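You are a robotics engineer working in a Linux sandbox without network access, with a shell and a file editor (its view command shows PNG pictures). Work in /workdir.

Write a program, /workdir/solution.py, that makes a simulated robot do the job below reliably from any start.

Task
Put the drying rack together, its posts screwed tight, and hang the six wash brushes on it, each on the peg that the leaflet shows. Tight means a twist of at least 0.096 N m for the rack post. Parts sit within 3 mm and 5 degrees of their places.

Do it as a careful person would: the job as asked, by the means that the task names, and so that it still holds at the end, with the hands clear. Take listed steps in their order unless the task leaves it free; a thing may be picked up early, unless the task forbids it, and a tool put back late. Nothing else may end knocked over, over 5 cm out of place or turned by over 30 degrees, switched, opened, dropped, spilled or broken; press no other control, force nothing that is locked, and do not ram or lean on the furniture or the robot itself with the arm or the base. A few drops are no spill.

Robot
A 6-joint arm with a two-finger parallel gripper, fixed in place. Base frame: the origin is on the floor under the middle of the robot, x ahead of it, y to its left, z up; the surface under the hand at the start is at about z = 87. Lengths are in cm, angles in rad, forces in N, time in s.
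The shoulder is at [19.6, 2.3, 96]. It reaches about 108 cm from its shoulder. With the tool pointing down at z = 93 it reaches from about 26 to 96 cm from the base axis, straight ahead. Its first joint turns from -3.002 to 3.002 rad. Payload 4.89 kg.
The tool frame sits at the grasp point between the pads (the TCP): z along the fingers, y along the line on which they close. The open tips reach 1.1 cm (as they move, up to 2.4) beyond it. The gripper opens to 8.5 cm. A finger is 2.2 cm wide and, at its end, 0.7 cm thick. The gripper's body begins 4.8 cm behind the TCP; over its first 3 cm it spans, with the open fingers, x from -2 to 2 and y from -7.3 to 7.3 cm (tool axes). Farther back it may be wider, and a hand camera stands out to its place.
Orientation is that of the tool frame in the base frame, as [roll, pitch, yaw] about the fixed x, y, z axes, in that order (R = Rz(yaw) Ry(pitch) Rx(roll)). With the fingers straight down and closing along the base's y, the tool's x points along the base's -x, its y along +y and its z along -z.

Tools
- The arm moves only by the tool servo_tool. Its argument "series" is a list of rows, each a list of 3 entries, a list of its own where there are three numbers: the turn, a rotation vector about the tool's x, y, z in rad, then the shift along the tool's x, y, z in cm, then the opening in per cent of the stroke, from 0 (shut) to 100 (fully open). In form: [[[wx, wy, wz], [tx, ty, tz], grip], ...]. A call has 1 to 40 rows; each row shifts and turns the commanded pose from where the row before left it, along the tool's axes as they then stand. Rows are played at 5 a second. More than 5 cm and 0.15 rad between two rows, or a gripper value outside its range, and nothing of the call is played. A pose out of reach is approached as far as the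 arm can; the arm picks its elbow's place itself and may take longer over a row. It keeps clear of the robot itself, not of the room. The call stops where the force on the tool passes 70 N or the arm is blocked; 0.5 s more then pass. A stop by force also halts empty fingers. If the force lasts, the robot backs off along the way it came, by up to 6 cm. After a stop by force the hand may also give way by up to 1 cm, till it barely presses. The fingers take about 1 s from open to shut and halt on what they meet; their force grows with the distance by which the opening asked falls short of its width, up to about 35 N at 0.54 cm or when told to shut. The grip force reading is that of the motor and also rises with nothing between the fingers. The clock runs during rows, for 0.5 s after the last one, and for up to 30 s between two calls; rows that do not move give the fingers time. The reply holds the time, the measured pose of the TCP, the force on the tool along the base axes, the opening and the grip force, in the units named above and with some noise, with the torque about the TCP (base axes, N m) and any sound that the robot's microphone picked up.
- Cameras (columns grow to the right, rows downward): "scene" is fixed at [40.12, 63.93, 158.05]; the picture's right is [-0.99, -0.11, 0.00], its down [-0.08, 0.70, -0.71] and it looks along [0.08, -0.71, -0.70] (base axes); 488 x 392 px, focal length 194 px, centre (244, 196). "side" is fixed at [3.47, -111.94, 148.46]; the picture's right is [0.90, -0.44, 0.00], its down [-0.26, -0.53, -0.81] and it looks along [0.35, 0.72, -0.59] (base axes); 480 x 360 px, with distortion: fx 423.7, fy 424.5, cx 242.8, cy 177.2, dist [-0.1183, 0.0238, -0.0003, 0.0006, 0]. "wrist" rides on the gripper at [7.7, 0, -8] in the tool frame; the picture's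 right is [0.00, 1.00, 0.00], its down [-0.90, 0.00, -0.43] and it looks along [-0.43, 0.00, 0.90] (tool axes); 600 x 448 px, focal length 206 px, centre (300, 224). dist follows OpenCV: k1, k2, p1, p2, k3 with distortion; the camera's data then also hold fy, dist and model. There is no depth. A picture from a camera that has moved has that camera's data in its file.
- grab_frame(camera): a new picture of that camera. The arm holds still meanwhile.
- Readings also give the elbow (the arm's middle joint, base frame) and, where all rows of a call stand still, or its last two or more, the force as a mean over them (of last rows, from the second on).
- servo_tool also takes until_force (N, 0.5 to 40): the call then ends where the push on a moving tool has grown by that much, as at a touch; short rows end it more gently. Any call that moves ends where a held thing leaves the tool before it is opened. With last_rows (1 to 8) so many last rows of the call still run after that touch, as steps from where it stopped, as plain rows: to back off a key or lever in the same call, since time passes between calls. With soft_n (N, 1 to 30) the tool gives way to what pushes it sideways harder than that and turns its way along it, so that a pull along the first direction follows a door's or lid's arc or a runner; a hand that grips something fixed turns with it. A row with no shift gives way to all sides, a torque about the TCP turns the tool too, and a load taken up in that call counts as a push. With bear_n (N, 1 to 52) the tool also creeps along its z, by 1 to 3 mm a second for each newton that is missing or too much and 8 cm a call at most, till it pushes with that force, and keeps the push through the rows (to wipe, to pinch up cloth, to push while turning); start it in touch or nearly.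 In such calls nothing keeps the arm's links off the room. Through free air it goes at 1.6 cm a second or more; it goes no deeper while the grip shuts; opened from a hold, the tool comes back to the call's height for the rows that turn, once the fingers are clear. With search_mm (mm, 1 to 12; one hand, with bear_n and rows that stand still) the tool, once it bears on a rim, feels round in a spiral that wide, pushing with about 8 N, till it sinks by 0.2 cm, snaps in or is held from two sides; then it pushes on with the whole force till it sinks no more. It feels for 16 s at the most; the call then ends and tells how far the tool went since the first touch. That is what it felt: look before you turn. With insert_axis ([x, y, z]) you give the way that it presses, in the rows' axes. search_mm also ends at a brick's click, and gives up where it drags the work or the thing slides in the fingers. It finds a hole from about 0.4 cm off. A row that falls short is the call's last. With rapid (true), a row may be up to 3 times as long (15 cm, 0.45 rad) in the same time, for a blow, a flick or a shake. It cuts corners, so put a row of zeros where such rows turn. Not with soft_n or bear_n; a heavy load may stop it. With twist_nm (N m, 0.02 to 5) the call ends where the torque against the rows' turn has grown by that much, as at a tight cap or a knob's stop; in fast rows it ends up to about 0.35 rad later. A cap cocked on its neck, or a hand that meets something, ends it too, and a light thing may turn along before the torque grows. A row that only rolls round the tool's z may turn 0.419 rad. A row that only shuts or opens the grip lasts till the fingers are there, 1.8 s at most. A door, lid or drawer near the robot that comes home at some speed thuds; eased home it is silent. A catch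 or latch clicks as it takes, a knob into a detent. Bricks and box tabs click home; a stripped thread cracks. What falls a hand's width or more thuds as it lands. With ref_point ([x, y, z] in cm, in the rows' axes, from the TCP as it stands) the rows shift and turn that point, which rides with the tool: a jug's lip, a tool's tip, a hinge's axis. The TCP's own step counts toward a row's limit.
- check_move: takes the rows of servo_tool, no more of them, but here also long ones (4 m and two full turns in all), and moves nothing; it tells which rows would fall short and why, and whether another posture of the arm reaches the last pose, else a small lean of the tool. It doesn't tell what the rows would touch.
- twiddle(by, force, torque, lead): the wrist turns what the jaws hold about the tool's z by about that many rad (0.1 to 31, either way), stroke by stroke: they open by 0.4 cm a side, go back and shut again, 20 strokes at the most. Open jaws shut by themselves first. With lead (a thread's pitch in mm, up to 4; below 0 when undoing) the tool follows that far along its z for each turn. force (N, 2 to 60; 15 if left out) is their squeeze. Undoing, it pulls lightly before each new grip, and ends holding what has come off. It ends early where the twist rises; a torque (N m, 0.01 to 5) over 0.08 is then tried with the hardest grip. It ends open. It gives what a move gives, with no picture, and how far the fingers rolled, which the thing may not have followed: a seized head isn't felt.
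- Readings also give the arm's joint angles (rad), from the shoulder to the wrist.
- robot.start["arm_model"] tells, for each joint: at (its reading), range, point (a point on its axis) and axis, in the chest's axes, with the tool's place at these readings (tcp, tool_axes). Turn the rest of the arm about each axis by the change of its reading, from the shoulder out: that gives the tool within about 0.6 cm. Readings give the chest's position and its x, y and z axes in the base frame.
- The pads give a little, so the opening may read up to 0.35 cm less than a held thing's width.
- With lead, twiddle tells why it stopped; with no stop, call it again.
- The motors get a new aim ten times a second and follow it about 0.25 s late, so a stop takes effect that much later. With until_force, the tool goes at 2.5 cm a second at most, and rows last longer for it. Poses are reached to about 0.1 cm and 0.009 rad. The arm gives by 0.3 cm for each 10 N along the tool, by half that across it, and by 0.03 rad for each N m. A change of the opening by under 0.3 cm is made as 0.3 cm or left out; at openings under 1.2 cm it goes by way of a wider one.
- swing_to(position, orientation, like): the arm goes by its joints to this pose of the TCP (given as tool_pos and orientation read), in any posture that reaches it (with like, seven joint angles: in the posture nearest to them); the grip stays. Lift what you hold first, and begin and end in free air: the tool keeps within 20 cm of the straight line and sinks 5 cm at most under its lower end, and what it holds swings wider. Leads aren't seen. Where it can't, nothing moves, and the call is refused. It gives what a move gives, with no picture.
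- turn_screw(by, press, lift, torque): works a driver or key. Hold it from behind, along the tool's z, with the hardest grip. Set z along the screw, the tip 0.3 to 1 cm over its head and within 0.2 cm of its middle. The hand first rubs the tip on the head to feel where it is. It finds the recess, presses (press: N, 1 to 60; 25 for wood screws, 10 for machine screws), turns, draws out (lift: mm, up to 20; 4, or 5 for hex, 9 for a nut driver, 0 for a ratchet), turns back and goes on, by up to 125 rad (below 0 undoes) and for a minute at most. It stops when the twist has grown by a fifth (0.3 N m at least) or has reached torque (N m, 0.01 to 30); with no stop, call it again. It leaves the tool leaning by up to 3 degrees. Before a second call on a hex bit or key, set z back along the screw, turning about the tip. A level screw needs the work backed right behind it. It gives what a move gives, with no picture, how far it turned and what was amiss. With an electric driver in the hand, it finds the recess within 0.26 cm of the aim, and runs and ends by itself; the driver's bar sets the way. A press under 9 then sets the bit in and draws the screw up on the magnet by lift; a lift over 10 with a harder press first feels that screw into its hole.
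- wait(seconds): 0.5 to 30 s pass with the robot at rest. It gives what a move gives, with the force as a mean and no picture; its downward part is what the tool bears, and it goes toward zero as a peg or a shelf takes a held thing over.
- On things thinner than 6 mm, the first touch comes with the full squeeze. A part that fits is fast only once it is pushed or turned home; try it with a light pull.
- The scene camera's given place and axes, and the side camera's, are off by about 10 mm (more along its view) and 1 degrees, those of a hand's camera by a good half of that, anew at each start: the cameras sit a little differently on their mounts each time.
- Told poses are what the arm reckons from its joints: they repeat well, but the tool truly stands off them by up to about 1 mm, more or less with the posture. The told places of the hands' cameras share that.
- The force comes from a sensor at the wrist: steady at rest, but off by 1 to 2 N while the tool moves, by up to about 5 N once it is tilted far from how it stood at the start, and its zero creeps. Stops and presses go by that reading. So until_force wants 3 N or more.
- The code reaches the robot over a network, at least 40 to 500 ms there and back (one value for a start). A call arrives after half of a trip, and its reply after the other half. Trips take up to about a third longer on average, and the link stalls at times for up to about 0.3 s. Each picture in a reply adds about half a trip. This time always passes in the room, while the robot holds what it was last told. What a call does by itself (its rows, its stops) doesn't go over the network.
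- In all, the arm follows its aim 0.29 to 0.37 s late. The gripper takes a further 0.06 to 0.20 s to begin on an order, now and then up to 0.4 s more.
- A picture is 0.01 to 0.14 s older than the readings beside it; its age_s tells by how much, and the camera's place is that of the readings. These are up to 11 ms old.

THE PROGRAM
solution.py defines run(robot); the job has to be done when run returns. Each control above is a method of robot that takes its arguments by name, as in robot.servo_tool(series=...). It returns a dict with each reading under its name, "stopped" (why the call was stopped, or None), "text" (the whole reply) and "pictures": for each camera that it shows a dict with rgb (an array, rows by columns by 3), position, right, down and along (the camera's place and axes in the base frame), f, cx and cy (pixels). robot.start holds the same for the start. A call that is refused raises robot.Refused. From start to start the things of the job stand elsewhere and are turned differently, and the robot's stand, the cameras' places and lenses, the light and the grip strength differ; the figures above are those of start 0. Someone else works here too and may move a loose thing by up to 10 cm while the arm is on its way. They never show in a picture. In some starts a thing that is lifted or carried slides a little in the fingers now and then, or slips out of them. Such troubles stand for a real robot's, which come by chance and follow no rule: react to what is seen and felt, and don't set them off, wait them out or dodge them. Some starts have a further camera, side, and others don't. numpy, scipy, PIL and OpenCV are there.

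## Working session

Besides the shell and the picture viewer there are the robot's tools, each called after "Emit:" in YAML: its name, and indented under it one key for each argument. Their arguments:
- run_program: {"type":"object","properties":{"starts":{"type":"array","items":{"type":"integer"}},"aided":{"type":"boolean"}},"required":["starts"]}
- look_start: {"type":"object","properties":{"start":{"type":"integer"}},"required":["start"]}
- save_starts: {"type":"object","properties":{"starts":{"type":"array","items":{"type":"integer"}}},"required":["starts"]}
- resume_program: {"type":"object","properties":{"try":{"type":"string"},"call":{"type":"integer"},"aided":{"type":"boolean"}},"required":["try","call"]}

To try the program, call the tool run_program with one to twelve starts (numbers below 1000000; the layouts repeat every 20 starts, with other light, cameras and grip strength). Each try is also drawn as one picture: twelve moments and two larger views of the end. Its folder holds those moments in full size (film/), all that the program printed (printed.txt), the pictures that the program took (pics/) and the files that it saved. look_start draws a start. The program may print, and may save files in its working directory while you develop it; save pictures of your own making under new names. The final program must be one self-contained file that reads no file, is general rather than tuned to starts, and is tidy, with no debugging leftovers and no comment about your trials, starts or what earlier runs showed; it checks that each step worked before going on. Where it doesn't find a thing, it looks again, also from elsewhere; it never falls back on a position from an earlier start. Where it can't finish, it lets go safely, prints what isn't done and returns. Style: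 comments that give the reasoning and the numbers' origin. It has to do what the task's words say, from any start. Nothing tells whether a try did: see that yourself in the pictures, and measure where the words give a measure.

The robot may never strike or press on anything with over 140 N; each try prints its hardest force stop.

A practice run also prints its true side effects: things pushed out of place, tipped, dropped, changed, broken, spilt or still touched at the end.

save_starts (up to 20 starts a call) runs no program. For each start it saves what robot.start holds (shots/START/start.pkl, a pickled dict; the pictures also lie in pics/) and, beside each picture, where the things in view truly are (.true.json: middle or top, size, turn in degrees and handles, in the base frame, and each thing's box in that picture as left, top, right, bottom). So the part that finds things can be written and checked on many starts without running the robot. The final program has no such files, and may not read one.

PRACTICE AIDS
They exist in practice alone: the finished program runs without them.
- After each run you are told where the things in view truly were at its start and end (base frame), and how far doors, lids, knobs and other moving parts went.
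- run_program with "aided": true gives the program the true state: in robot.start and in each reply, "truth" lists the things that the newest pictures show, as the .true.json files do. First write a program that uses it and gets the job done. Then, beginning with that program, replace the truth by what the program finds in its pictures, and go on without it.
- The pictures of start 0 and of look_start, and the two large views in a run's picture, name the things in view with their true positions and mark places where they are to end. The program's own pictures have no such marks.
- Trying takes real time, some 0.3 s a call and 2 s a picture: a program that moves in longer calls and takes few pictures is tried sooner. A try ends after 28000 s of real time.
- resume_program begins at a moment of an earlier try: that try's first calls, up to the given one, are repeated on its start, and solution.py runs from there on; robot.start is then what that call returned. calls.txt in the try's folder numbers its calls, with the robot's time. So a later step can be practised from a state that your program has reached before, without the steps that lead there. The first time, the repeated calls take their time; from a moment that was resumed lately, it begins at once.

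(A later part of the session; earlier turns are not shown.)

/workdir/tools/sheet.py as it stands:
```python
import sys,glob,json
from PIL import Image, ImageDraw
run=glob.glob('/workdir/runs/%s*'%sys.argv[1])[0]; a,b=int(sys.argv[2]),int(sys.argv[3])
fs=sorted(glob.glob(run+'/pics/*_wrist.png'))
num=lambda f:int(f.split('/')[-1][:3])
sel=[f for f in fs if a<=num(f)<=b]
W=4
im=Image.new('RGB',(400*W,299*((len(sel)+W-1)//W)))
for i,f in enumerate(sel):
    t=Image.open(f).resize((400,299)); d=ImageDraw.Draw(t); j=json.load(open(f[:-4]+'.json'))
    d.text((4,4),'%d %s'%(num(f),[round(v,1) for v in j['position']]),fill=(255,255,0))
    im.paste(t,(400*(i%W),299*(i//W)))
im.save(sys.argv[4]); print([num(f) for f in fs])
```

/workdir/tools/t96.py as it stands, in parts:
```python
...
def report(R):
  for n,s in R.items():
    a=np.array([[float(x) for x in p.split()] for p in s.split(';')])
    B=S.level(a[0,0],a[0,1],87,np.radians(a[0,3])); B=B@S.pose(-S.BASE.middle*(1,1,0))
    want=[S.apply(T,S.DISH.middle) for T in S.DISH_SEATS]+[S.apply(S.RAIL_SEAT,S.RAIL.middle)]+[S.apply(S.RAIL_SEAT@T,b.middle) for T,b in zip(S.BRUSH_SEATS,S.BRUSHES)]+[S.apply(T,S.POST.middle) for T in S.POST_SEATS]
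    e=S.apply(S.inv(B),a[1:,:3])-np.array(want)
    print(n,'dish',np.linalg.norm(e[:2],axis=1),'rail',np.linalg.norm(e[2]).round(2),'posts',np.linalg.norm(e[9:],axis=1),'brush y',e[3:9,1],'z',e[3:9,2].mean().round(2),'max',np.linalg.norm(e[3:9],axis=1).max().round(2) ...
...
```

Emit:
run_program:
  starts: [365,366,367,368,369,370,371,372,373,374,375,376]

```text
start 365: the program ran to its end; ended at 789 s after 293 calls; force stops 0; side effects: none; picture: runs/061_start365/film.png
truly, at the start (base frame, cm): drying rack base middle [43.4, -64.3, 88.6], turned 80.0 degrees; drip dish middle [31.4, -56.3, 87.8], turned -100.0 degrees; drip dish middle [31.0, -71.3, 87.8], turned -89.0 degrees; peg rail middle [22.2, -60.9, 87.8], turned 100.0 degrees; red wash brush middle [27.8, -36.9, 88.5], turned -81.0 degrees; yellow wash brush middle [26.1, -24.7, 88.5], turned -81.0 degrees; green wash brush middle [29.4, -45.0, 88.5], turned -81.0 degrees; blue wash brush middle [27.1, -28.7, 88.5], turned -81.0 degrees; white wash brush middle [29.2, -40.8, 88.5], turned -81.0 degrees; black wash brush middle [28.1, -32.7, 88.5], turned -81.0 degrees; rack post middle [42.8, -28.8, 97.6], turned -96.0 degrees; rack post middle [42.2, -35.2, 97.6], turned -96.0 degrees; lid middle [57.0, -29.0, 103.7], turned -180.0 degrees; glass storage jar middle [57.0, -29.0, 95.2], turned -180.0 degrees; post holder middle [42.5, -32.0, 88.1], turned -96.0 degrees; brush rest middle [28.6, -34.7, 87.6], turned -81.0 degrees
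truly, at the end (base frame, cm): drying rack base middle [42.8, -64.2, 88.6], turned -100.0 degrees; drip dish middle [42.2, -58.2, 89.1], turned -100.0 degrees; drip dish middle [40.2, -69.7, 89.1], turned -99.0 degrees; peg rail middle [43.7, -64.4, 106.6], turned -100.0 degrees; red wash brush middle [44.2, -54.8, 99.6], turned -99.0 degrees; yellow wash brush middle [43.5, -58.6, 99.8], turned -99.0 degrees; green wash brush middle [42.9, -62.3, 100.0], turned -99.0 degrees; blue wash brush middle [42.1, -66.0, 100.2], turned -100.0 degrees; white wash brush middle [41.6, -69.8, 100.4], turned -99.0 degrees; black wash brush middle [41.0, -73.5, 100.6], turned -100.0 degrees; rack post middle [46.6, -57.2, 98.4], turned 83.0 degrees; rack post middle [44.0, -72.2, 98.4], turned 83.0 degrees; drying rack leaflet middle [62.3, -61.5, 100.3], turned -90.0 degrees; dropper middle [35.0, -83.0, 87.7], turned -160.0 degrees; brush rest middle [28.6, -34.7, 87.6], turned -81.0 degrees; lid middle [57.0, -29.0, 103.7], turned -180.0 degrees
truly, parts that move: art cupboard drawer slides from 0 (shut) to 445 (open) mm: 0 at the start, 0 to 0 on the way, 0 at the end
The rack is built, and the brushes hang on it.

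start 366: the program ran to its end; ended at 727 s after 253 calls; force stops 0; side effects: none; picture: runs/061_start366/film.png
truly, at the start (base frame, cm): drying rack base middle [55.6, -58.3, 88.6], turned -92.0 degrees; drip dish middle [39.8, -49.2, 87.8], turned -77.0 degrees; drip dish middle [44.9, -63.1, 87.8], turned -78.0 degrees; peg rail middle [30.7, -56.9, 87.8], turned 95.0 degrees; red wash brush middle [35.3, -30.2, 88.5], turned -95.0 degrees; yellow wash brush middle [36.6, -18.0, 88.5], turned -95.0 degrees; green wash brush middle [34.9, -38.4, 88.5], turned -95.0 degrees; blue wash brush middle [36.6, -22.1, 88.5], turned -95.0 degrees; white wash brush middle [35.7, -34.4, 88.5], turned -95.0 degrees; black wash brush middle [36.6, -26.2, 88.5], turned -95.0 degrees; rack post middle [56.5, -31.5, 97.6], turned -113.0 degrees; rack post middle [54.0, -37.4, 97.6], turned -113.0 degrees; brush rest middle [36.6, -28.3, 87.6], turned -95.0 degrees; post holder middle [55.3, -34.5, 88.1], turned -113.0 degrees
truly, at the end (base frame, cm): drying rack base middle [55.7, -58.2, 88.6], turned -91.0 degrees; drip dish middle [54.1, -52.4, 89.1], turned -91.0 degrees; drip dish middle [53.9, -64.0, 89.1], turned -91.0 degrees; peg rail middle [56.6, -58.2, 106.6], turned -91.0 degrees; red wash brush middle [55.5, -48.7, 99.6], turned -91.0 degrees; yellow wash brush middle [55.4, -52.5, 99.8], turned -91.0 degrees; green wash brush middle [55.5, -56.4, 100.0], turned -92.0 degrees; blue wash brush middle [55.3, -60.1, 100.2], turned -91.0 degrees; white wash brush middle [55.3, -64.0, 100.4], turned -92.0 degrees; black wash brush middle [55.0, -67.7, 100.6], turned -92.0 degrees; rack post middle [58.3, -50.7, 98.4], turned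 74.0 degrees; rack post middle [58.0, -65.9, 98.4], turned 73.0 degrees; drying rack leaflet middle [72.3, -56.5, 100.3], turned -90.0 degrees; post holder middle [55.3, -34.5, 88.1], turned -113.0 degrees; dropper middle [45.0, -78.0, 87.7], turned -160.0 degrees; lid middle [67.0, -24.0, 103.7], turned -180.0 degrees
truly, parts that move: art cupboard drawer slides from 0 (shut) to 445 (open) mm: 0 at the start, 0 to 0 on the way, 0 at the end
The rack is built, and the brushes hang on it.

start 367: the program ran to its end; ended at 881 s after 278 calls; force stops 0; side effects: none; picture: runs/061_start367/film.png
truly, at the start (base frame, cm): drying rack base middle [49.3, -67.3, 88.6], turned -91.0 degrees; drip dish middle [36.3, -58.5, 87.8], turned -92.0 degrees; drip dish middle [38.9, -76.2, 87.8], turned -79.0 degrees; peg rail middle [28.8, -64.6, 87.8], turned -88.0 degrees; red wash brush middle [36.6, -39.0, 88.5], turned -87.0 degrees; yellow wash brush middle [36.3, -26.7, 88.5], turned -87.0 degrees; green wash brush middle [37.4, -47.2, 88.5], turned -87.0 degrees; blue wash brush middle [36.9, -30.8, 88.5], turned -87.0 degrees; white wash brush middle [37.6, -43.1, 88.5], turned -87.0 degrees; black wash brush middle [37.4, -34.9, 88.5], turned -87.0 degrees; rack post middle [50.9, -34.5, 97.6], turned -83.0 degrees; rack post middle [51.7, -40.9, 97.6], turned -83.0 degrees; lid middle [62.0, -34.0, 103.7], turned 180.0 degrees; brush rest middle [37.7, -36.9, 87.6], turned -87.0 degrees; post holder middle [51.3, -37.7, 88.1], turned -83.0 degrees; glass storage jar middle [62.0, -34.0, 95.2], turned 180.0 degrees
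truly, at the end (base frame, cm): drying rack base middle [44.5, -64.3, 88.6], turned -92.0 degrees; drip dish middle [43.0, -58.5, 89.1], turned -92.0 degrees; drip dish middle [42.6, -70.0, 89.1], turned -92.0 degrees; peg rail middle [45.4, -64.4, 106.6], turned -92.0 degrees; red wash brush middle [44.4, -54.8, 99.6], turned -92.0 degrees; yellow wash brush middle [44.3, -58.7, 99.8], turned -92.0 degrees; green wash brush middle [44.1, -62.5, 100.0], turned -91.0 degrees; blue wash brush middle [44.1, -66.2, 100.2], turned -92.0 degrees; white wash brush middle [44.2, -70.1, 100.5], turned -91.0 degrees; black wash brush middle [43.7, -73.9, 100.6], turned -92.0 degrees; rack post middle [47.2, -56.8, 98.4], turned 98.0 degrees; rack post middle [46.8, -72.0, 98.4], turned 101.0 degrees; drying rack leaflet middle [66.8, -63.2, 100.3], turned -91.0 degrees; brush rest middle [37.7, -36.9, 87.6], turned -87.0 degrees; lid middle [62.0, -34.0, 103.7], turned 180.0 degrees; dropper middle [40.0, -88.0, 87.7], turned -160.0 degrees
truly, parts that move: art cupboard drawer slides from 0 (shut) to 445 (open) mm: 0 at the start, 0 to 0 on the way, 0 at the end
green brush: the green brush has to be taken another way
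The rack is built, and the brushes hang on it.

start 368: the program ran to its end; ended at 689 s after 250 calls; force stops 0; side effects: none; picture: runs/061_start368/film.png
truly, at the start (base frame, cm): drying rack base middle [49.8, -53.8, 88.6], turned -91.0 degrees; drip dish middle [37.9, -46.0, 87.8], turned -81.0 degrees; drip dish middle [37.2, -60.0, 87.8], turned -60.0 degrees; peg rail middle [26.8, -54.3, 87.8], turned -85.0 degrees; red wash brush middle [33.6, -28.1, 88.5], turned -87.0 degrees; yellow wash brush middle [33.1, -15.8, 88.5], turned -87.0 degrees; green wash brush middle [34.4, -36.2, 88.5], turned -87.0 degrees; blue wash brush middle [33.7, -19.8, 88.5], turned -87.0 degrees; white wash brush middle [34.6, -32.1, 88.5], turned -87.0 degrees; black wash brush middle [34.3, -23.9, 88.5], turned -87.0 degrees; rack post middle [46.8, -26.0, 97.6], turned -79.0 degrees; rack post middle [48.0, -32.3, 97.6], turned -79.0 degrees; lid middle [62.0, -24.0, 103.7], turned 180.0 degrees; glass storage jar middle [62.0, -24.0, 95.2], turned 180.0 degrees; post holder middle [47.4, -29.1, 88.1], turned -79.0 degrees; brush rest middle [34.6, -26.0, 87.6], turned -87.0 degrees
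truly, at the end (base frame, cm): drying rack base middle [49.8, -53.8, 88.6], turned -91.0 degrees; drip dish middle [48.3, -47.9, 89.1], turned -91.0 degrees; drip dish middle [48.0, -59.5, 89.1], turned -91.0 degrees; peg rail middle [50.7, -53.8, 106.6], turned -91.0 degrees; red wash brush middle [49.6, -44.3, 99.6], turned -92.0 degrees; yellow wash brush middle [49.5, -48.0, 99.8], turned -91.0 degrees; green wash brush middle [49.4, -51.9, 100.0], turned -92.0 degrees; blue wash brush middle [49.5, -55.6, 100.2], turned -91.0 degrees; white wash brush middle [49.3, -59.5, 100.4], turned -92.0 degrees; black wash brush middle [49.1, -63.4, 100.6], turned -92.0 degrees; rack post middle [52.5, -46.3, 98.4], turned 100.0 degrees; rack post middle [52.1, -61.5, 98.4], turned 99.0 degrees; drying rack leaflet middle [66.5, -56.5, 100.3], turned -91.0 degrees; lid middle [62.0, -24.0, 103.7], turned 180.0 degrees; post holder middle [47.4, -29.1, 88.1], turned -79.0 degrees; brush rest middle [34.6, -26.0, 87.6], turned -87.0 degrees
The rack is built, and the brushes hang on it.

start 369: the program ran to its end; ended at 754 s after 257 calls; force stops 0; side effects: none; picture: runs/061_start369/film.png
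truly, at the start (base frame, cm): drying rack base middle [35.3, -63.2, 88.6], turned -134.0 degrees; drip dish middle [34.9, -47.2, 87.8], turned -117.0 degrees; drip dish middle [24.7, -56.1, 87.8], turned -126.0 degrees; peg rail middle [21.4, -45.6, 87.8], turned -125.0 degrees; red wash brush middle [43.0, -30.0, 88.5], turned -134.0 degrees; yellow wash brush middle [51.6, -21.3, 88.5], turned -134.0 degrees; green wash brush middle [37.6, -36.2, 88.5], turned -134.0 degrees; blue wash brush middle [49.1, -24.5, 88.5], turned -134.0 degrees; white wash brush middle [40.7, -33.5, 88.5], turned -134.0 degrees; black wash brush middle [46.5, -27.7, 88.5], turned -134.0 degrees; rack post middle [51.1, -44.6, 97.6], turned -105.0 degrees; rack post middle [49.4, -50.8, 97.6], turned -105.0 degrees; brush rest middle [45.3, -29.4, 87.6], turned -134.0 degrees; post holder middle [50.3, -47.7, 88.1], turned -105.0 degrees; lid middle [69.3, -46.7, 103.7], turned 135.0 degrees; art cupboard drawer middle [37.2, -51.4, 73.9], slid to 0.0 (shut 0.0, open 44.5)
truly, at the end (base frame, cm): drying rack base middle [35.3, -63.2, 88.6], turned -134.0 degrees; drip dish middle [38.2, -57.9, 89.1], turned -134.0 degrees; drip dish middle [30.1, -66.2, 89.1], turned -134.0 degrees; peg rail middle [36.0, -63.8, 106.6], turned -134.0 degrees; red wash brush middle [41.6, -56.0, 99.6], turned -135.0 degrees; yellow wash brush middle [38.9, -58.8, 99.8], turned -134.0 degrees; green wash brush middle [36.3, -61.4, 100.0], turned -133.0 degrees; blue wash brush middle [33.7, -64.4, 100.2], turned -134.0 degrees; white wash brush middle [31.2, -67.1, 100.4], turned -134.0 degrees; black wash brush middle [28.4, -69.6, 100.7], turned -134.0 degrees; rack post middle [42.4, -59.5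, 98.4], turned 34.0 degrees; rack post middle [31.8, -70.4, 98.4], turned 35.0 degrees; drying rack leaflet middle [48.9, -73.9, 100.3], turned -134.0 degrees; post holder middle [50.3, -47.7, 88.1], turned -105.0 degrees; dropper middle [15.6, -69.3, 87.7], turned 155.0 degrees; lid middle [69.3, -46.7, 103.7], turned 135.0 degrees
truly, parts that move: art cupboard drawer slides from 0 (shut) to 445 (open) mm: 0 at the start, 0 to 0 on the way, 0 at the end
The rack is built, and the brushes hang on it.

start 370: the program ran to its end; ended at 887 s after 291 calls; force stops 0; side effects: none; picture: runs/061_start370/film.png
truly, at the start (base frame, cm): drying rack base middle [78.5, -29.7, 88.6], turned -92.0 degrees; drip dish middle [65.8, -17.3, 87.8], turned -89.0 degrees; drip dish middle [66.3, -36.5, 87.8], turned 86.0 degrees; peg rail middle [58.0, -29.9, 87.8], turned -85.0 degrees; red wash brush middle [63.0, 1.4, 88.5], turned -88.0 degrees; yellow wash brush middle [62.8, 13.7, 88.5], turned -88.0 degrees; green wash brush middle [63.7, -6.8, 88.5], turned -88.0 degrees; blue wash brush middle [63.4, 9.6, 88.5], turned -88.0 degrees; white wash brush middle [64.0, -2.7, 88.5], turned -88.0 degrees; black wash brush middle [63.9, 5.5, 88.5], turned -88.0 degrees; rack post middle [80.2, 5.5, 97.6], turned -122.0 degrees; rack post middle [76.9, 0.1, 97.6], turned -122.0 degrees; brush rest middle [64.2, 3.5, 87.6], turned -88.0 degrees; post holder middle [78.5, 2.8, 88.1], turned -122.0 degrees; lid middle [92.0, 6.0, 103.7], turned -180.0 degrees; glass storage jar middle [92.0, 6.0, 95.2], turned -180.0 degrees
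truly, at the end (base frame, cm): drying rack base middle [78.5, -29.6, 88.6], turned -92.0 degrees; drip dish middle [77.0, -23.8, 89.1], turned -92.0 degrees; drip dish middle [76.6, -35.4, 89.1], turned 88.0 degrees; peg rail middle [79.4, -29.7, 106.6], turned -92.0 degrees; red wash brush middle [78.3, -20.1, 99.6], turned -92.0 degrees; yellow wash brush middle [78.2, -23.9, 99.8], turned -93.0 degrees; green wash brush middle [78.2, -27.7, 100.0], turned -92.0 degrees; blue wash brush middle [78.0, -31.4, 100.2], turned -92.0 degrees; white wash brush middle [77.9, -35.4, 100.4], turned -92.0 degrees; black wash brush middle [77.7, -39.2, 100.6], turned -93.0 degrees; rack post middle [81.3, -22.1, 98.4], turned 67.0 degrees; rack post middle [80.7, -37.3, 98.4], turned 55.0 degrees; drying rack leaflet middle [96.0, -24.3, 100.3], turned -88.0 degrees; dropper middle [70.0, -48.0, 87.7], turned -160.0 degrees; lid middle [92.0, 6.0, 103.7], turned -180.0 degrees; post holder middle [78.5, 2.8, 88.1], turned -122.0 degrees
truly, parts that move: art cupboard drawer slides from 0 (shut) to 445 (open) mm: 0 at the start, 0 to 0 on the way, 0 at the end
rail: it slipped out of the fingers
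The rack is built, and the brushes hang on it.

start 371: the program ran to its end; ended at 834 s after 279 calls; force stops 0; side effects: none; picture: runs/061_start371/film.png
truly, at the start (base frame, cm): drying rack base middle [78.8, -24.4, 88.6], turned 97.0 degrees; drip dish middle [67.7, -20.5, 87.8], turned -87.0 degrees; drip dish middle [67.6, -36.3, 87.8], turned -90.0 degrees; peg rail middle [57.9, -25.9, 87.8], turned -100.0 degrees; red wash brush middle [60.5, 0.9, 88.5], turned -84.0 degrees; yellow wash brush middle [59.5, 13.2, 88.5], turned -84.0 degrees; green wash brush middle [61.7, -7.2, 88.5], turned -84.0 degrees; blue wash brush middle [60.3, 9.1, 88.5], turned -84.0 degrees; white wash brush middle [61.7, -3.1, 88.5], turned -84.0 degrees; black wash brush middle [61.1, 5.1, 88.5], turned -84.0 degrees; rack post middle [76.3, 3.3, 97.6], turned -94.0 degrees; rack post middle [75.9, -3.1, 97.6], turned -94.0 degrees; brush rest middle [61.5, 3.1, 87.6], turned -84.0 degrees
truly, at the end (base frame, cm): drying rack base middle [78.3, -24.5, 88.6], turned -83.0 degrees; drip dish middle [75.9, -19.0, 89.1], turned -83.0 degrees; drip dish middle [77.3, -30.5, 89.1], turned -83.0 degrees; peg rail middle [79.2, -24.4, 106.6], turned -83.0 degrees; red wash brush middle [76.7, -15.1, 99.6], turned -83.0 degrees; yellow wash brush middle [77.4, -18.8, 99.8], turned -82.0 degrees; green wash brush middle [77.8, -22.7, 100.0], turned -84.0 degrees; blue wash brush middle [78.2, -26.4, 100.2], turned -83.0 degrees; white wash brush middle [78.8, -30.2, 100.4], turned -83.0 degrees; black wash brush middle [79.0, -34.0, 100.6], turned -83.0 degrees; rack post middle [79.8, -16.6, 98.4], turned 96.0 degrees; rack post middle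 [81.7, -31.7, 98.4], turned 96.0 degrees; drying rack leaflet middle [97.3, -26.5, 100.3], turned -90.0 degrees; post holder middle [76.1, 0.1, 88.1], turned -94.0 degrees; lid middle [92.0, 6.0, 103.7], turned -180.0 degrees; dropper middle [70.0, -48.0, 87.7], turned -160.0 degrees
truly, parts that move: art cupboard drawer slides from 0 (shut) to 445 (open) mm: 0 at the start, 0 to 0 on the way, 0 at the end
The rack is built, and the brushes hang on it.

start 372: the program ran to its end; ended at 916 s after 304 calls; force stops 0; side effects: none; picture: runs/061_start372/film.png
truly, at the start (base frame, cm): drying rack base middle [38.0, -68.4, 88.6], turned -137.0 degrees; drip dish middle [36.2, -53.5, 87.8], turned 28.0 degrees; drip dish middle [24.1, -65.8, 87.8], turned -129.0 degrees; peg rail middle [24.3, -48.7, 87.8], turned 56.0 degrees; red wash brush middle [46.8, -35.9, 88.5], turned -127.0 degrees; yellow wash brush middle [54.4, -26.2, 88.5], turned -127.0 degrees; green wash brush middle [42.2, -42.7, 88.5], turned -127.0 degrees; blue wash brush middle [52.2, -29.7, 88.5], turned -127.0 degrees; white wash brush middle [45.0, -39.7, 88.5], turned -127.0 degrees; black wash brush middle [50.1, -33.3, 88.5], turned -127.0 degrees; rack post middle [56.7, -46.0, 97.6], turned -109.0 degrees; rack post middle [54.6, -52.0, 97.6], turned -109.0 degrees; brush rest middle [49.0, -35.0, 87.6], turned -127.0 degrees; lid middle [69.3, -53.7, 103.7], turned 135.0 degrees; post holder middle [55.6, -49.0, 88.1], turned -109.0 degrees; glass storage jar middle [69.3, -53.7, 95.2], turned 135.0 degrees
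truly, at the end (base frame, cm): drying rack base middle [38.0, -68.4, 88.6], turned -137.0 degrees; drip dish middle [41.1, -63.2, 89.1], turned 43.0 degrees; drip dish middle [32.6, -71.2, 89.1], turned -137.0 degrees; peg rail middle [38.6, -69.1, 106.6], turned -137.0 degrees; red wash brush middle [44.8, -61.7, 99.6], turned -136.0 degrees; yellow wash brush middle [42.0, -64.3, 99.8], turned -137.0 degrees; green wash brush middle [39.3, -66.9, 100.0], turned -137.0 degrees; blue wash brush middle [36.3, -69.3, 100.2], turned -136.0 degrees; white wash brush middle [33.7, -72.2, 100.4], turned -137.0 degrees; black wash brush middle [30.8, -74.5, 100.6], turned -137.0 degrees; rack post middle [45.3, -65.1, 98.4], turned 30.0 degrees; rack post middle [34.2, -75.4, 98.4], turned 31.0 degrees; drying rack leaflet middle [50.0, -80.4, 100.3], turned -135.0 degrees; post holder middle [55.6, -49.0, 88.1], turned -109.0 degrees; lid middle [69.3, -53.7, 103.7], turned 135.0 degrees; dropper middle [15.6, -76.4, 87.7], turned 155.0 degrees
truly, parts that move: art cupboard drawer slides from 0 (shut) to 445 (open) mm: 0 at the start, 0 to 0 on the way, 0 at the end
right dish: the fingers shut to 3.6 cm on the dish
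black brush: the black brush does not hang square
black brush: the black brush does not hang square
The rack is built, and the brushes hang on it.

start 373: the program ran to its end; ended at 741 s after 253 calls; force stops 0; side effects: none; picture: runs/061_start373/film.png
truly, at the start (base frame, cm): drying rack base middle [47.7, -51.3, 88.6], turned -91.0 degrees; drip dish middle [37.1, -49.8, 87.8], turned -111.0 degrees; drip dish middle [37.9, -64.9, 87.8], turned -86.0 degrees; peg rail middle [26.9, -55.7, 87.8], turned 81.0 degrees; red wash brush middle [33.7, -27.1, 88.5], turned -91.0 degrees; yellow wash brush middle [34.3, -14.9, 88.5], turned -91.0 degrees; green wash brush middle [33.9, -35.4, 88.5], turned -91.0 degrees; blue wash brush middle [34.5, -19.0, 88.5], turned -91.0 degrees; white wash brush middle [34.4, -31.3, 88.5], turned -91.0 degrees; black wash brush middle [34.8, -23.1, 88.5], turned -91.0 degrees; rack post middle [48.8, -25.0, 97.6], turned -86.0 degrees; rack post middle [49.3, -31.4, 97.6], turned -86.0 degrees; lid middle [62.0, -24.0, 103.7], turned 180.0 degrees; glass storage jar middle [62.0, -24.0, 95.2], turned 180.0 degrees; post holder middle [49.0, -28.2, 88.1], turned -86.0 degrees; brush rest middle [35.0, -25.1, 87.6], turned -91.0 degrees
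truly, at the end (base frame, cm): drying rack base middle [47.8, -51.2, 88.6], turned -91.0 degrees; drip dish middle [46.2, -45.4, 89.1], turned -91.0 degrees; drip dish middle [46.0, -57.0, 89.1], turned -91.0 degrees; peg rail middle [48.7, -51.2, 106.6], turned -91.0 degrees; red wash brush middle [47.5, -41.7, 99.6], turned -90.0 degrees; yellow wash brush middle [47.5, -45.5, 99.8], turned -90.0 degrees; green wash brush middle [47.5, -49.3, 100.0], turned -91.0 degrees; blue wash brush middle [47.3, -53.1, 100.2], turned -91.0 degrees; white wash brush middle [47.4, -56.9, 100.4], turned -91.0 degrees; black wash brush middle [47.1, -60.8, 100.6], turned -91.0 degrees; rack post middle [50.4, -43.7, 98.4], turned 101.0 degrees; rack post middle [50.2, -58.9, 98.4], turned 101.0 degrees; drying rack leaflet middle [65.2, -57.1, 100.3], turned -90.0 degrees; lid middle [62.0, -24.0, 103.7], turned 180.0 degrees; post holder middle [49.0, -28.2, 88.1], turned -86.0 degrees; brush rest middle [35.0, -25.1, 87.6], turned -91.0 degrees
truly, parts that move: art cupboard drawer slides from 0 (shut) to 445 (open) mm: 0 at the start, 0 to 0 on the way, 0 at the end
The rack is built, and the brushes hang on it.

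start 374: the program ran to its end; ended at 742 s after 275 calls; force stops 0; side effects: none; picture: runs/061_start374/film.png
truly, at the start (base frame, cm): drying rack base middle [47.6, -65.2, 88.6], turned -85.0 degrees; drip dish middle [35.9, -55.6, 87.8], turned -91.0 degrees; drip dish middle [37.2, -68.4, 87.8], turned -90.0 degrees; peg rail middle [28.0, -63.4, 87.8], turned -91.0 degrees; red wash brush middle [31.5, -35.2, 88.5], turned -100.0 degrees; yellow wash brush middle [33.9, -23.2, 88.5], turned -100.0 degrees; green wash brush middle [30.4, -43.4, 88.5], turned -100.0 degrees; blue wash brush middle [33.5, -27.3, 88.5], turned -100.0 degrees; white wash brush middle [31.5, -39.4, 88.5], turned -100.0 degrees; black wash brush middle [33.2, -31.4, 88.5], turned -100.0 degrees; rack post middle [45.0, -37.0, 97.6], turned -90.0 degrees; rack post middle [45.1, -43.4, 97.6], turned -90.0 degrees; post holder middle [45.0, -40.2, 88.1], turned -90.0 degrees; brush rest middle [33.0, -33.4, 87.6], turned -100.0 degrees; lid middle [62.0, -29.0, 103.7], turned -180.0 degrees; glass storage jar middle [62.0, -29.0, 95.2], turned -180.0 degrees
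truly, at the end (base frame, cm): drying rack base middle [46.1, -63.6, 88.6], turned -85.0 degrees; drip dish middle [44.0, -58.0, 89.1], turned -85.0 degrees; drip dish middle [44.9, -69.4, 89.1], turned -85.0 degrees; peg rail middle [47.0, -63.5, 106.6], turned -85.0 degrees; red wash brush middle [44.9, -54.1, 99.6], turned -87.0 degrees; yellow wash brush middle [45.5, -57.9, 99.8], turned -85.0 degrees; green wash brush middle [45.7, -61.7, 100.0], turned -86.0 degrees; blue wash brush middle [46.1, -65.5, 100.3], turned -86.0 degrees; white wash brush middle [46.3, -69.2, 100.4], turned -85.0 degrees; black wash brush middle [46.6, -73.0, 100.6], turned -86.0 degrees; rack post middle [48.0, -55.8, 98.4], turned 95.0 degrees; rack post middle [49.2, -70.9, 98.4], turned 95.0 degrees; drying rack leaflet middle [67.1, -61.6, 100.3], turned -90.0 degrees; post holder middle [45.0, -40.2, 88.1], turned -90.0 degrees; dropper middle [40.0, -83.0, 87.7], turned -160.0 degrees; brush rest middle [33.0, -33.4, 87.6], turned -100.0 degrees
truly, parts that move: art cupboard drawer slides from 0 (shut) to 445 (open) mm: 0 at the start, 0 to 0 on the way, 0 at the end
The rack is built, and the brushes hang on it.

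start 375: the program ran to its end; ended at 738 s after 274 calls; force stops 0; side effects: none; picture: runs/061_start375/film.png
truly, at the start (base frame, cm): drying rack base middle [43.4, -63.8, 88.6], turned -77.0 degrees; drip dish middle [29.1, -56.2, 87.8], turned -92.0 degrees; drip dish middle [31.8, -69.3, 87.8], turned -86.0 degrees; peg rail middle [21.6, -60.4, 87.8], turned -92.0 degrees; red wash brush middle [24.7, -32.9, 88.5], turned -90.0 degrees; yellow wash brush middle [24.9, -20.6, 88.5], turned -90.0 degrees; green wash brush middle [25.1, -41.1, 88.5], turned -90.0 degrees; blue wash brush middle [25.3, -24.7, 88.5], turned -90.0 degrees; white wash brush middle [25.5, -37.0, 88.5], turned -90.0 degrees; black wash brush middle [25.7, -28.8, 88.5], turned -90.0 degrees; rack post middle [42.6, -36.9, 97.6], turned -61.0 degrees; rack post middle [45.7, -42.6, 97.6], turned -61.0 degrees; lid middle [57.0, -29.0, 103.7], turned 180.0 degrees; post holder middle [44.1, -39.7, 88.1], turned -61.0 degrees; brush rest middle [25.9, -30.8, 87.6], turned -90.0 degrees; glass storage jar middle [57.0, -29.0, 95.2], turned 180.0 degrees
truly, at the end (base frame, cm): drying rack base middle [43.4, -63.7, 88.6], turned -78.0 degrees; drip dish middle [40.5, -58.4, 89.1], turned -78.0 degrees; drip dish middle [43.0, -69.7, 89.1], turned -78.0 degrees; peg rail middle [44.3, -63.6, 106.6], turned -78.0 degrees; red wash brush middle [41.0, -54.6, 99.6], turned -78.0 degrees; yellow wash brush middle [41.8, -58.3, 99.8], turned -77.0 degrees; green wash brush middle [42.8, -62.0, 100.0], turned -77.0 degrees; blue wash brush middle [43.5, -65.6, 100.2], turned -77.0 degrees; white wash brush middle [44.3, -69.3, 100.4], turned -78.0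 degrees; black wash brush middle [45.1, -73.0, 100.6], turned -77.0 degrees; rack post middle [44.2, -55.8, 98.4], turned 146.0 degrees; rack post middle [47.5, -70.6, 98.4], turned 139.0 degrees; drying rack leaflet middle [62.2, -61.5, 100.3], turned -90.0 degrees; dropper middle [35.0, -83.0, 87.7], turned -160.0 degrees; post holder middle [44.1, -39.7, 88.1], turned -61.0 degrees; lid middle [57.0, -29.0, 103.7], turned 180.0 degrees
truly, parts that move: art cupboard drawer slides from 0 (shut) to 445 (open) mm: 0 at the start, 0 to 0 on the way, 0 at the end
right dish: it slipped out of the fingers
The rack is built, and the brushes hang on it.

start 376: the program ran to its end; ended at 880 s after 295 calls; force stops 0; side effects: none; picture: runs/061_start376/film.png
truly, at the start (base frame, cm): drying rack base middle [58.7, -69.8, 88.6], turned 98.0 degrees; drip dish middle [47.4, -56.9, 87.8], turned -102.0 degrees; drip dish middle [47.6, -73.2, 87.8], turned -80.0 degrees; peg rail middle [37.7, -69.2, 87.8], turned -81.0 degrees; red wash brush middle [41.1, -38.8, 88.5], turned -94.0 degrees; yellow wash brush middle [42.1, -26.5, 88.5], turned -94.0 degrees; green wash brush middle [41.0, -47.0, 88.5], turned -94.0 degrees; blue wash brush middle [42.2, -30.7, 88.5], turned -94.0 degrees; white wash brush middle [41.6, -42.9, 88.5], turned -94.0 degrees; black wash brush middle [42.4, -34.8, 88.5], turned -94.0 degrees; rack post middle [56.2, -41.7, 97.6], turned -95.0 degrees; rack post middle [55.6, -48.1, 97.6], turned -95.0 degrees
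truly, at the end (base frame, cm): drying rack base middle [47.4, -62.3, 88.6], turned -83.0 degrees; drip dish middle [44.9, -56.9, 89.1], turned -83.0 degrees; drip dish middle [46.4, -68.3, 89.1], turned -83.0 degrees; peg rail middle [48.3, -62.2, 106.6], turned -83.0 degrees; red wash brush middle [45.7, -52.9, 99.6], turned -82.0 degrees; yellow wash brush middle [46.3, -56.7, 99.8], turned -83.0 degrees; green wash brush middle [46.9, -60.4, 100.1], turned -82.0 degrees; blue wash brush middle [47.2, -64.2, 100.2], turned -83.0 degrees; white wash brush middle [47.8, -67.9, 100.4], turned -82.0 degrees; black wash brush middle [48.1, -71.7, 100.6], turned -83.0 degrees; rack post middle [48.9, -54.5, 98.4], turned 98.0 degrees; rack post middle [50.8, -69.6, 98.4], turned 94.0 degrees; post holder middle [55.9, -44.9, 88.1], turned -95.0 degrees; brush rest middle [42.4, -36.8, 87.6], turned -94.0 degrees; dropper middle [50.0, -88.0, 87.7], turned -160.0 degrees; drying rack leaflet middle [77.0, -66.9, 100.3], turned -90.0 degrees
truly, parts that move: art cupboard drawer slides from 0 (shut) to 445 (open) mm: 0 at the start, 0 to 0 on the way, 0 at the end
The rack is built, and the brushes hang on it.
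```

```bash
cd /workdir && md5sum solution.py runs/061_start365/solution.py && cp solution.py my/final_061.py && rm -rf my/src_061 && cp -r src my/src_061 && cat tools/t96.py | cut -c1-260 | head -60; ls runs/061_start372; cat runs/061_start372/printed.txt
```

```text
2f8166a01ed3793459358a4f4d96618b  solution.py
2f8166a01ed3793459358a4f4d96618b  runs/061_start365/solution.py
import sys,numpy as np
sys.path.insert(0,'/workdir/my')
import final_056 as S
np.set_printoptions(precision=2,suppress=True,linewidth=200)
# base; dishes; rail; six brushes; posts  (x y z yaw)
R={
345:"43.0 -64.2 88.6 -99;42.3 -58.3 89.1 -99;40.4 -69.7 89.1 -99;43.9 -64.4 106.6 -99;44.0 -54.8 99.6 -99;43.5 -58.6 99.8 -100;43.1 -62.3 100.0 -99;42.3 -66.1 100.2 -99;41.8 -69.7 100.4 -99;41.0 -73.6 100.6 -99;46.7 -57.1 98.4 0;44.3 -72.1 98.4 0",
346:"54.8 -57.5 88.6 -92;53.3 -51.7 89.1 -92;53.0 -63.2 89.1 -92;55.7 -57.5 106.6 -92;54.8 -48.0 99.6 -94;54.9 -51.7 99.8 -91;54.6 -55.5 100.0 -93;54.4 -59.4 100.2 -92;54.4 -63.1 100.4 -92;54.2 -66.9 100.6 -91;57.6 -50.0 98.4 0;57.1 -65.2 98.4 0",
347:"45.3 -64.3 88.6 -92;43.7 -58.5 89.1 -92;43.3 -70.0 89.1 -92;46.2 -64.4 106.6 -92;45.1 -54.9 99.6 -94;44.8 -58.6 99.8 -89;45.0 -62.5 100.0 -90;44.6 -66.2 100.2 -92;44.7 -70.0 100.4 -91;44.3 -73.9 100.6 -93;48.0 -56.8 98.4 0;47.5 -72.0 98.4 0",
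348:"49.9 -53.6 88.6 -90;48.3 -47.9 89.1 -90;48.2 -59.5 89.1 -90;50.8 -53.6 106.6 -90;49.5 -44.2 99.6 -90;49.5 -47.9 99.8 -90;49.6 -51.7 100.0 -90;49.5 -55.6 100.2 -90;49.5 -59.3 100.4 -90;49.2 -63.2 100.6 -91;52.5 -46.1 98.4 0;52.4 -61.3 98.4 0",
349:"35.3 -63.2 88.6 -134;38.2 -57.9 89.1 -134;30.1 -66.2 89.1 -134;36.0 -63.8 106.6 -134;41.6 -56.1 99.6 -133;39.0 -58.9 99.8 -135;36.3 -61.5 100.0 -134;33.8 -64.4 100.2 -135;31.1 -67.1 100.4 -134;28.3 -69.8 100.6 -134;42.4 -59.5 98.4 0;31.8 -70.4 98.4 0",
350:"78.5 -29.6 88.6 -93;77.2 -23.7 89.1 -93;76.6 -35.3 89.1 87;79.5 -29.7 106.6 -93;78.7 -20.1 99.6 -93;78.5 -23.9 99.8 -93;78.3 -27.6 100.0 -93;78.3 -31.6 100.2 -93;78.0 -35.2 100.4 -93;77.7 -39.2 100.6 -93;81.4 -22.2 98.4 0;80.7 -37.3 98.4 0",
351:"78.3 -24.4 88.6 -83;75.9 -18.9 89.1 -83;77.4 -30.4 89.1 -83;79.2 -24.3 106.6 -83;76.7 -15.0 99.6 -82;77.3 -18.8 99.8 -83;77.6 -22.6 100.0 -83;78.1 -26.4 100.2 -83;78.7 -30.2 100.4 -83;79.1 -33.9 100.6 -82;79.8 -16.5 98.4 0;81.8 -31.6 98.4 0",
352:"38.0 -68.4 88.6 -137;41.2 -63.2 89.1 43;32.6 -71.1 89.1 -137;38.6 -69.1 106.6 -137;44.7 -61.6 99.6 -137;41.9 -64.3 99.8 -137;39.1 -66.8 100.0 -137;36.3 -69.4 100.2 -137;33.6 -72.1 100.4 -137;30.7 -74.6 100.6 -137;45.3 -65.0 98.4 0;34.2 -75.4 98.4 0",
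353:"47.8 -51.3 88.6 -91;46.2 -45.5 89.1 -91;46.0 -57.1 89.1 -91;48.7 -51.3 106.6 -91;47.4 -41.8 99.7 -91;47.4 -45.6 99.9 -91;47.3 -49.3 100.1 -91;47.2 -53.2 100.3 -91;47.3 -57.0 100.5 -91;47.0 -60.8 100.7 -91;50.4 -43.7 98.4 0;50.1 -58.9 98.4 0",
354:"46.1 -63.5 88.6 -85;43.9 -57.9 89.1 -85;45.0 -69.4 89.1 -85;47.0 -63.4 106.6 -85;44.7 -54.1 99.6 -84;45.3 -57.9 99.8 -85;45.7 -61.7 100.0 -85;46.0 -65.5 100.2 -85;46.4 -69.3 100.4 -85;46.5 -73.0 100.6 -85;48.0 -55.7 98.4 0;49.3 -70.9 98.4 0",
355:"43.5 -63.7 88.6 -77;40.5 -58.4 89.1 -77;43.1 -69.8 89.1 -77;44.3 -63.5 106.6 -77;40.9 -54.5 99.6 -77;41.9 -58.2 99.8 -77;42.6 -62.0 100.0 -77;43.5 -65.6 100.2 -77;44.4 -69.3 100.4 -77;45.1 -73.2 100.6 -77;44.2 -55.8 98.4 0;47.6 -70.6 98.4 0",
356:"47.4 -62.4 88.6 -83;44.9 -56.9 89.1 -83;46.4 -68.4 89.1 -83;48.3 -62.3 106.6 -83;45.7 -53.1 99.6 -82;46.2 -56.8 99.8 -83;46.8 -60.5 100.0 -83;47.2 -64.3 100.2 -82;48.0 -68.1 100.4 -83;47.9 -72.0 100.6 -83;48.9 -54.6 98.4 0;50.8 -69.6 98.4 0",
}
def report(R):
  for n,s in R.items():
    a=np.array([[float(x) for x in p.split()] for p in s.split(';')])
    B=S.level(a[0,0],a[0,1],87,np.radians(a[0,3])); B=B@S.pose(-S.BASE.middle*(1,1,0))
    want=[S.apply(T,S.DISH.middle) for T in S.DISH_SEATS]+[S.apply(S.RAIL_SEAT,S.RAIL.middle)]+[S.apply(S.RAIL_SEAT@T,b.middle) for T,b in zip(S.BRUSH_SEATS,S.BRUSHES)]+[S.apply(T,S.POST.middle) for T in S.POST_SEATS]
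    e=S.apply(S.inv(B),a[1:,:3])-np.array(want)
    print(n,'dish',np.linalg.norm(e[:2],axis=1),'rail',np.linalg.norm(e[2]).round(2),'posts',np.linalg.norm(e[9:],axis=1),'brush y',e[3:9,1],'z',e[3:9,2].mean().round(2),'max',np.linalg.norm(e[3:9],axis=1).max().round(2),'yaw',np.abs((a[1:10,3]-a[0,3]+90)%180-
if __name__=='__main__': report(R)
calls.txt
film
film.png
pics
printed.txt
solution.py
right dish: the fingers shut to 3.6 cm on the dish
black brush: the black brush does not hang square
black brush: the black brush does not hang square
The rack is built, and the brushes hang on it.
```

```bash
cd /workdir/tools && cat > t99.py <<'E'
from t96 import report
R={
365:"42.8 -64.2 88.6 -100;42.2 -58.2 89.1 -100;40.2 -69.7 89.1 -99;43.7 -64.4 106.6 -100;44.2 -54.8 99.6 -99;43.5 -58.6 99.8 -99;42.9 -62.3 100.0 -99;42.1 -66.0 100.2 -100;41.6 -69.8 100.4 -99;41.0 -73.5 100.6 -100;46.6 -57.2 98.4 0;44.0 -72.2 98.4 0",
366:"55.7 -58.2 88.6 -91;54.1 -52.4 89.1 -91;53.9 -64.0 89.1 -91;56.6 -58.2 106.6 -91;55.5 -48.7 99.6 -91;55.4 -52.5 99.8 -91;55.5 -56.4 100.0 -92;55.3 -60.1 100.2 -91;55.3 -64.0 100.4 -92;55.0 -67.7 100.6 -92;58.3 -50.7 98.4 0;58.0 -65.9 98.4 0",
367:"44.5 -64.3 88.6 -92;43.0 -58.5 89.1 -92;42.6 -70.0 89.1 -92;45.4 -64.4 106.6 -92;44.4 -54.8 99.6 -92;44.3 -58.7 99.8 -92;44.1 -62.5 100.0 -91;44.1 -66.2 100.2 -92;44.2 -70.1 100.5 -91;43.7 -73.9 100.6 -92;47.2 -56.8 98.4 0;46.8 -72.0 98.4 0",
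368:"49.8 -53.8 88.6 -91;48.3 -47.9 89.1 -91;48.0 -59.5 89.1 -91;50.7 -53.8 106.6 -91;49.6 -44.3 99.6 -92;49.5 -48.0 99.8 -91;49.4 -51.9 100.0 -92;49.5 -55.6 100.2 -91;49.3 -59.5 100.4 -92;49.1 -63.4 100.6 -92;52.5 -46.3 98.4 0;52.1 -61.5 98.4 0",
369:"35.3 -63.2 88.6 -134;38.2 -57.9 89.1 -134;30.1 -66.2 89.1 -134;36.0 -63.8 106.6 -134;41.6 -56.0 99.6 -135;38.9 -58.8 99.8 -134;36.3 -61.4 100.0 -133;33.7 -64.4 100.2 -134;31.2 -67.1 100.4 -134;28.4 -69.6 100.7 -134;42.4 -59.5 98.4 0;31.8 -70.4 98.4 0",
370:"78.5 -29.6 88.6 -92;77.0 -23.8 89.1 -92;76.6 -35.4 89.1 88;79.4 -29.7 106.6 -92;78.3 -20.1 99.6 -92;78.2 -23.9 99.8 -93;78.2 -27.7 100.0 -92;78.0 -31.4 100.2 -92;77.9 -35.4 100.4 -92;77.7 -39.2 100.6 -93;81.3 -22.1 98.4 0;80.7 -37.3 98.4 0",
371:"78.3 -24.5 88.6 -83;75.9 -19.0 89.1 -83;77.3 -30.5 89.1 -83;79.2 -24.4 106.6 -83;76.7 -15.1 99.6 -83;77.4 -18.8 99.8 -82;77.8 -22.7 100.0 -84;78.2 -26.4 100.2 -83;78.8 -30.2 100.4 -83;79.0 -34.0 100.6 -83;79.8 -16.6 98.4 0;81.7 -31.7 98.4 0",
372:"38.0 -68.4 88.6 -137;41.1 -63.2 89.1 43;32.6 -71.2 89.1 -137;38.6 -69.1 106.6 -137;44.8 -61.7 99.6 -136;42.0 -64.3 99.8 -137;39.3 -66.9 100.0 -137;36.3 -69.3 100.2 -136;33.7 -72.2 100.4 -137;30.8 -74.5 100.6 -137;45.3 -65.1 98.4 0;34.2 -75.4 98.4 0",
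373:"47.8 -51.2 88.6 -91;46.2 -45.4 89.1 -91;46.0 -57.0 89.1 -91;48.7 -51.2 106.6 -91;47.5 -41.7 99.6 -90;47.5 -45.5 99.8 -90;47.5 -49.3 100.0 -91;47.3 -53.1 100.2 -91;47.4 -56.9 100.4 -91;47.1 -60.8 100.6 -91;50.4 -43.7 98.4 0;50.2 -58.9 98.4 0",
374:"46.1 -63.6 88.6 -85;44.0 -58.0 89.1 -85;44.9 -69.4 89.1 -85;47.0 -63.5 106.6 -85;44.9 -54.1 99.6 -87;45.5 -57.9 99.8 -85;45.7 -61.7 100.0 -86;46.1 -65.5 100.3 -86;46.3 -69.2 100.4 -85;46.6 -73.0 100.6 -86;48.0 -55.8 98.4 0;49.2 -70.9 98.4 0",
375:"43.4 -63.7 88.6 -78;40.5 -58.4 89.1 -78;43.0 -69.7 89.1 -78;44.3 -63.6 106.6 -78;41.0 -54.6 99.6 -78;41.8 -58.3 99.8 -77;42.8 -62.0 100.0 -77;43.5 -65.6 100.2 -77;44.3 -69.3 100.4 -78;45.1 -73.0 100.6 -77;44.2 -55.8 98.4 0;47.5 -70.6 98.4 0",
376:"47.4 -62.3 88.6 -83;44.9 -56.9 89.1 -83;46.4 -68.3 89.1 -83;48.3 -62.2 106.6 -83;45.7 -52.9 99.6 -82;46.3 -56.7 99.8 -83;46.9 -60.4 100.1 -82;47.2 -64.2 100.2 -83;47.8 -67.9 100.4 -82;48.1 -71.7 100.6 -83;48.9 -54.5 98.4 0;50.8 -69.6 98.4 0",
}
report(R)
E
python3 t99.py
```

```text
365 dish [0.08 0.13] rail 0.08 posts [0.13 0.18] brush y [0.22 0.19 0.24 0.09 0.26 0.31] z -0.37 max 0.49 yaw 1.0
366 dish [0.06 0.06] rail 0.05 posts [0.09 0.07] brush y [ 0.1   0.07  0.24  0.1   0.17 -0.06] z -0.37 max 0.45 yaw 1.0
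367 dish [0.08 0.06] rail 0.09 posts [0.04 0.17] brush y [0.04 0.07 0.01 0.14 0.37 0.01] z -0.35 max 0.47 yaw 1.0
368 dish [0.13 0.09] rail 0.05 posts [0.18 0.07] brush y [ 0.1   0.07  0.04  0.2   0.07 -0.06] z -0.37 max 0.43 yaw 1.0
369 dish [0.12 0.07] rail 0.09 posts [0.14 0.08] brush y [ 0.    0.   -0.06  0.15  0.23 -0.05] z -0.35 max 0.44 yaw 1.0
370 dish [0.08 0.08] rail 0.09 posts [0.14 0.07] brush y [-0.06 -0.03  0.1   0.03  0.07  0.01] z -0.37 max 0.39 yaw 1.0
371 dish [0.07 0.06] rail 0.06 posts [0.08 0.1 ] brush y [0.03 0.27 0.19 0.14 0.27 0.01] z -0.37 max 0.46 yaw 1.0
372 dish [0.05 0.1 ] rail 0.08 posts [0.17 0.14] brush y [ 0.21  0.2   0.26 -0.03  0.32  0.02] z -0.37 max 0.49 yaw 1.0
373 dish [0.06 0.06] rail 0.05 posts [0.09 0.15] brush y [ 0.    0.07  0.14  0.    0.17 -0.06] z -0.37 max 0.41 yaw 1.0
374 dish [0.11 0.14] rail 0.06 posts [0.17 0.08] brush y [0.1  0.37 0.24 0.3  0.18 0.15] z -0.35 max 0.52 yaw 2.0
375 dish [0.06 0.08] rail 0.1 posts [0.05 0.18] brush y [0.01 0.03 0.24 0.17 0.19 0.2 ] z -0.37 max 0.45 yaw 1.0
376 dish [0.19 0.06] rail 0.06 posts [0.06 0.1 ] brush y [-0.07  0.06  0.21  0.04  0.18  0.02] z -0.35 max 0.42 yaw 1.0
```

View /workdir/runs/061_start372/film.png

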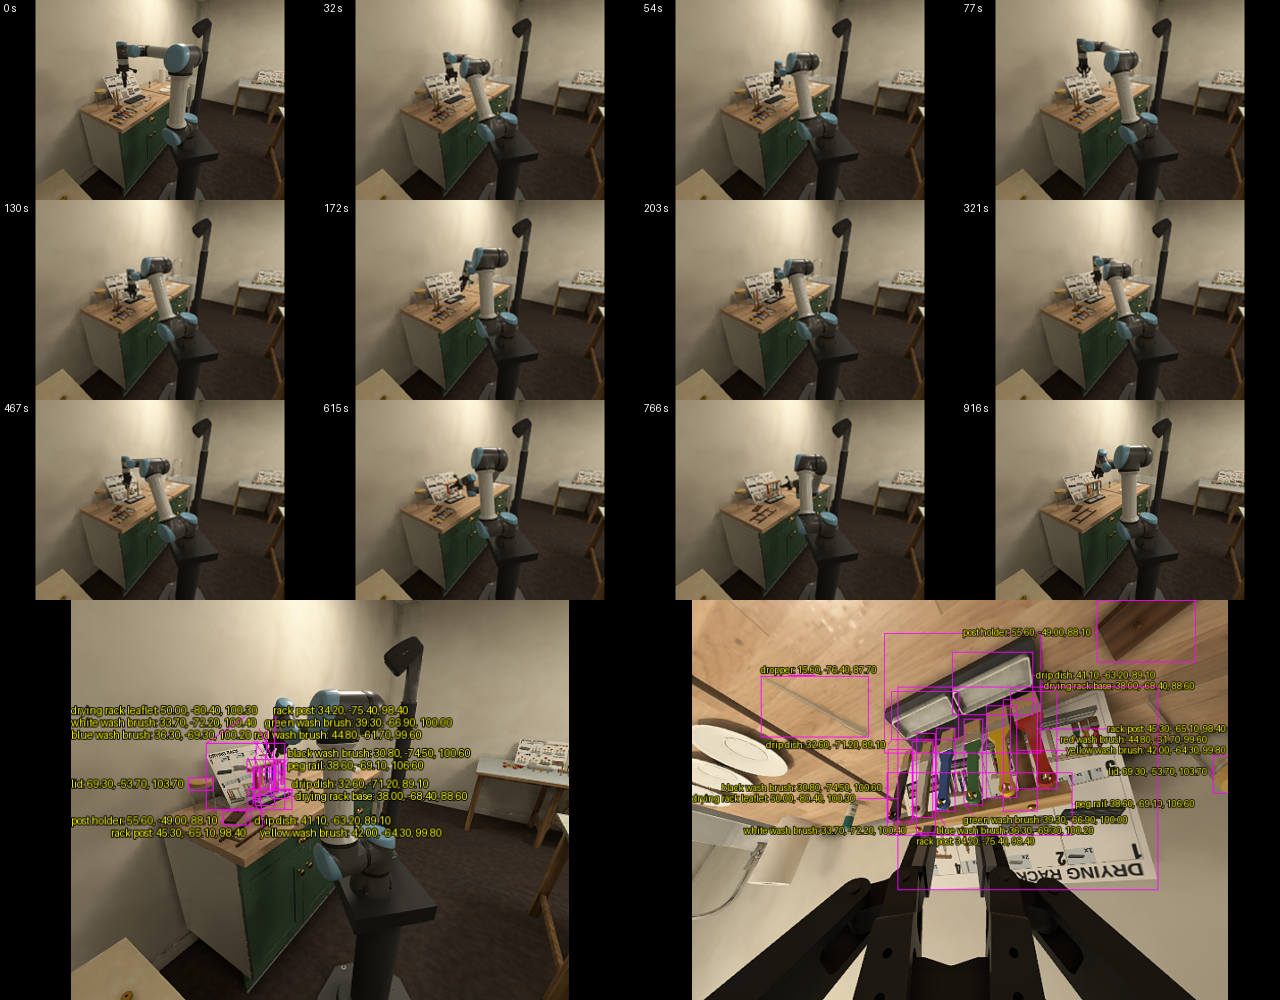

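```bash
cd /workdir && python3 tools/sheet.py 061_start372 0 0 my/tmp.png | fold -w 200; tail -75 runs/061_start372/calls.txt | awk '{printf "%s:%s:%s ", $1,$2,substr($4,1,4)}' | fold -w 200
```

```text
[0, 2, 5, 7, 10, 13, 16, 19, 22, 25, 28, 36, 39, 42, 46, 52, 55, 57, 66, 68, 77, 79, 82, 84, 87, 93, 95, 97, 104, 108, 113, 116, 118, 133, 135, 141, 143, 145, 158, 161, 166, 170, 172, 180, 185, 190, 1
92, 194, 201, 203, 208, 210, 212, 219, 225, 227, 233, 235, 237, 243, 245, 251, 253, 255, 262, 264, 269, 272, 274, 282, 284, 289, 291, 294, 296, 304, 310, 312, 319, 321, 329, 331, 333, 336, 338, 340, 3
42, 344, 346]
230:760.8:serv 231:761.2:grab 232:766.4:serv 233:766.8:grab 234:769.2:serv 235:769.5:grab 236:772.0:serv 237:773.4:serv 238:774.8:serv 239:778.6:serv 240:780.4:serv 241:782.1:serv 242:784.5:serv 243:7
84.8:grab 244:790.1:serv 245:790.5:grab 246:792.2:serv 247:795.0:serv 248:796.9:serv 249:798.7:serv 250:799.0:grab 251:804.4:serv 252:804.8:grab 253:807.1:serv 254:807.4:grab 255:809.8:serv 256:810.1:
grab 257:812.4:serv 258:813.8:serv 259:815.3:serv 260:819.1:serv 261:820.9:serv 262:822.7:serv 263:825.2:serv 264:825.5:grab 265:828.9:serv 266:830.9:serv 267:833.5:serv 268:835.4:serv 269:837.8:serv 
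270:838.1:grab 271:840.1:serv 272:840.5:grab 273:843.9:serv 274:845.9:serv 275:848.5:serv 276:850.3:serv 277:852.8:serv 278:853.1:grab 279:855.2:serv 280:855.6:grab 281:857.9:serv 282:870.0:serv 283:8
71.2:serv 284:875.5:serv 285:877.2:serv 286:879.0:serv 287:888.2:serv 288:888.5:grab 289:890.5:serv 290:890.9:grab 291:893.1:serv 292:893.5:grab 293:895.8:serv 294:896.1:grab 295:898.3:serv 296:898.7:
grab 297:900.9:serv 298:901.3:grab 299:903.5:serv 300:903.9:grab 301:911.7:serv 302:912.1:grab 303:915.4:serv 304:915.8:grab 
```

```bash
cd /workdir && python3 - <<'E'
from PIL import Image, ImageDraw
ns=[294,296,304,310,312,319,321,329]
im=Image.new('RGB',(4*450,2*400))
for i,n in enumerate(ns):
    t=Image.open('runs/061_start372/pics/%03d_wrist.png'%n).crop((150,20,450,287)).resize((450,400),Image.LANCZOS)
    ImageDraw.Draw(t).text((4,4),str(n),fill=(255,255,0)); im.paste(t,(450*(i%4),400*(i//4)))
im.save('my/b372.png')
E
```

```text
(no output)
```

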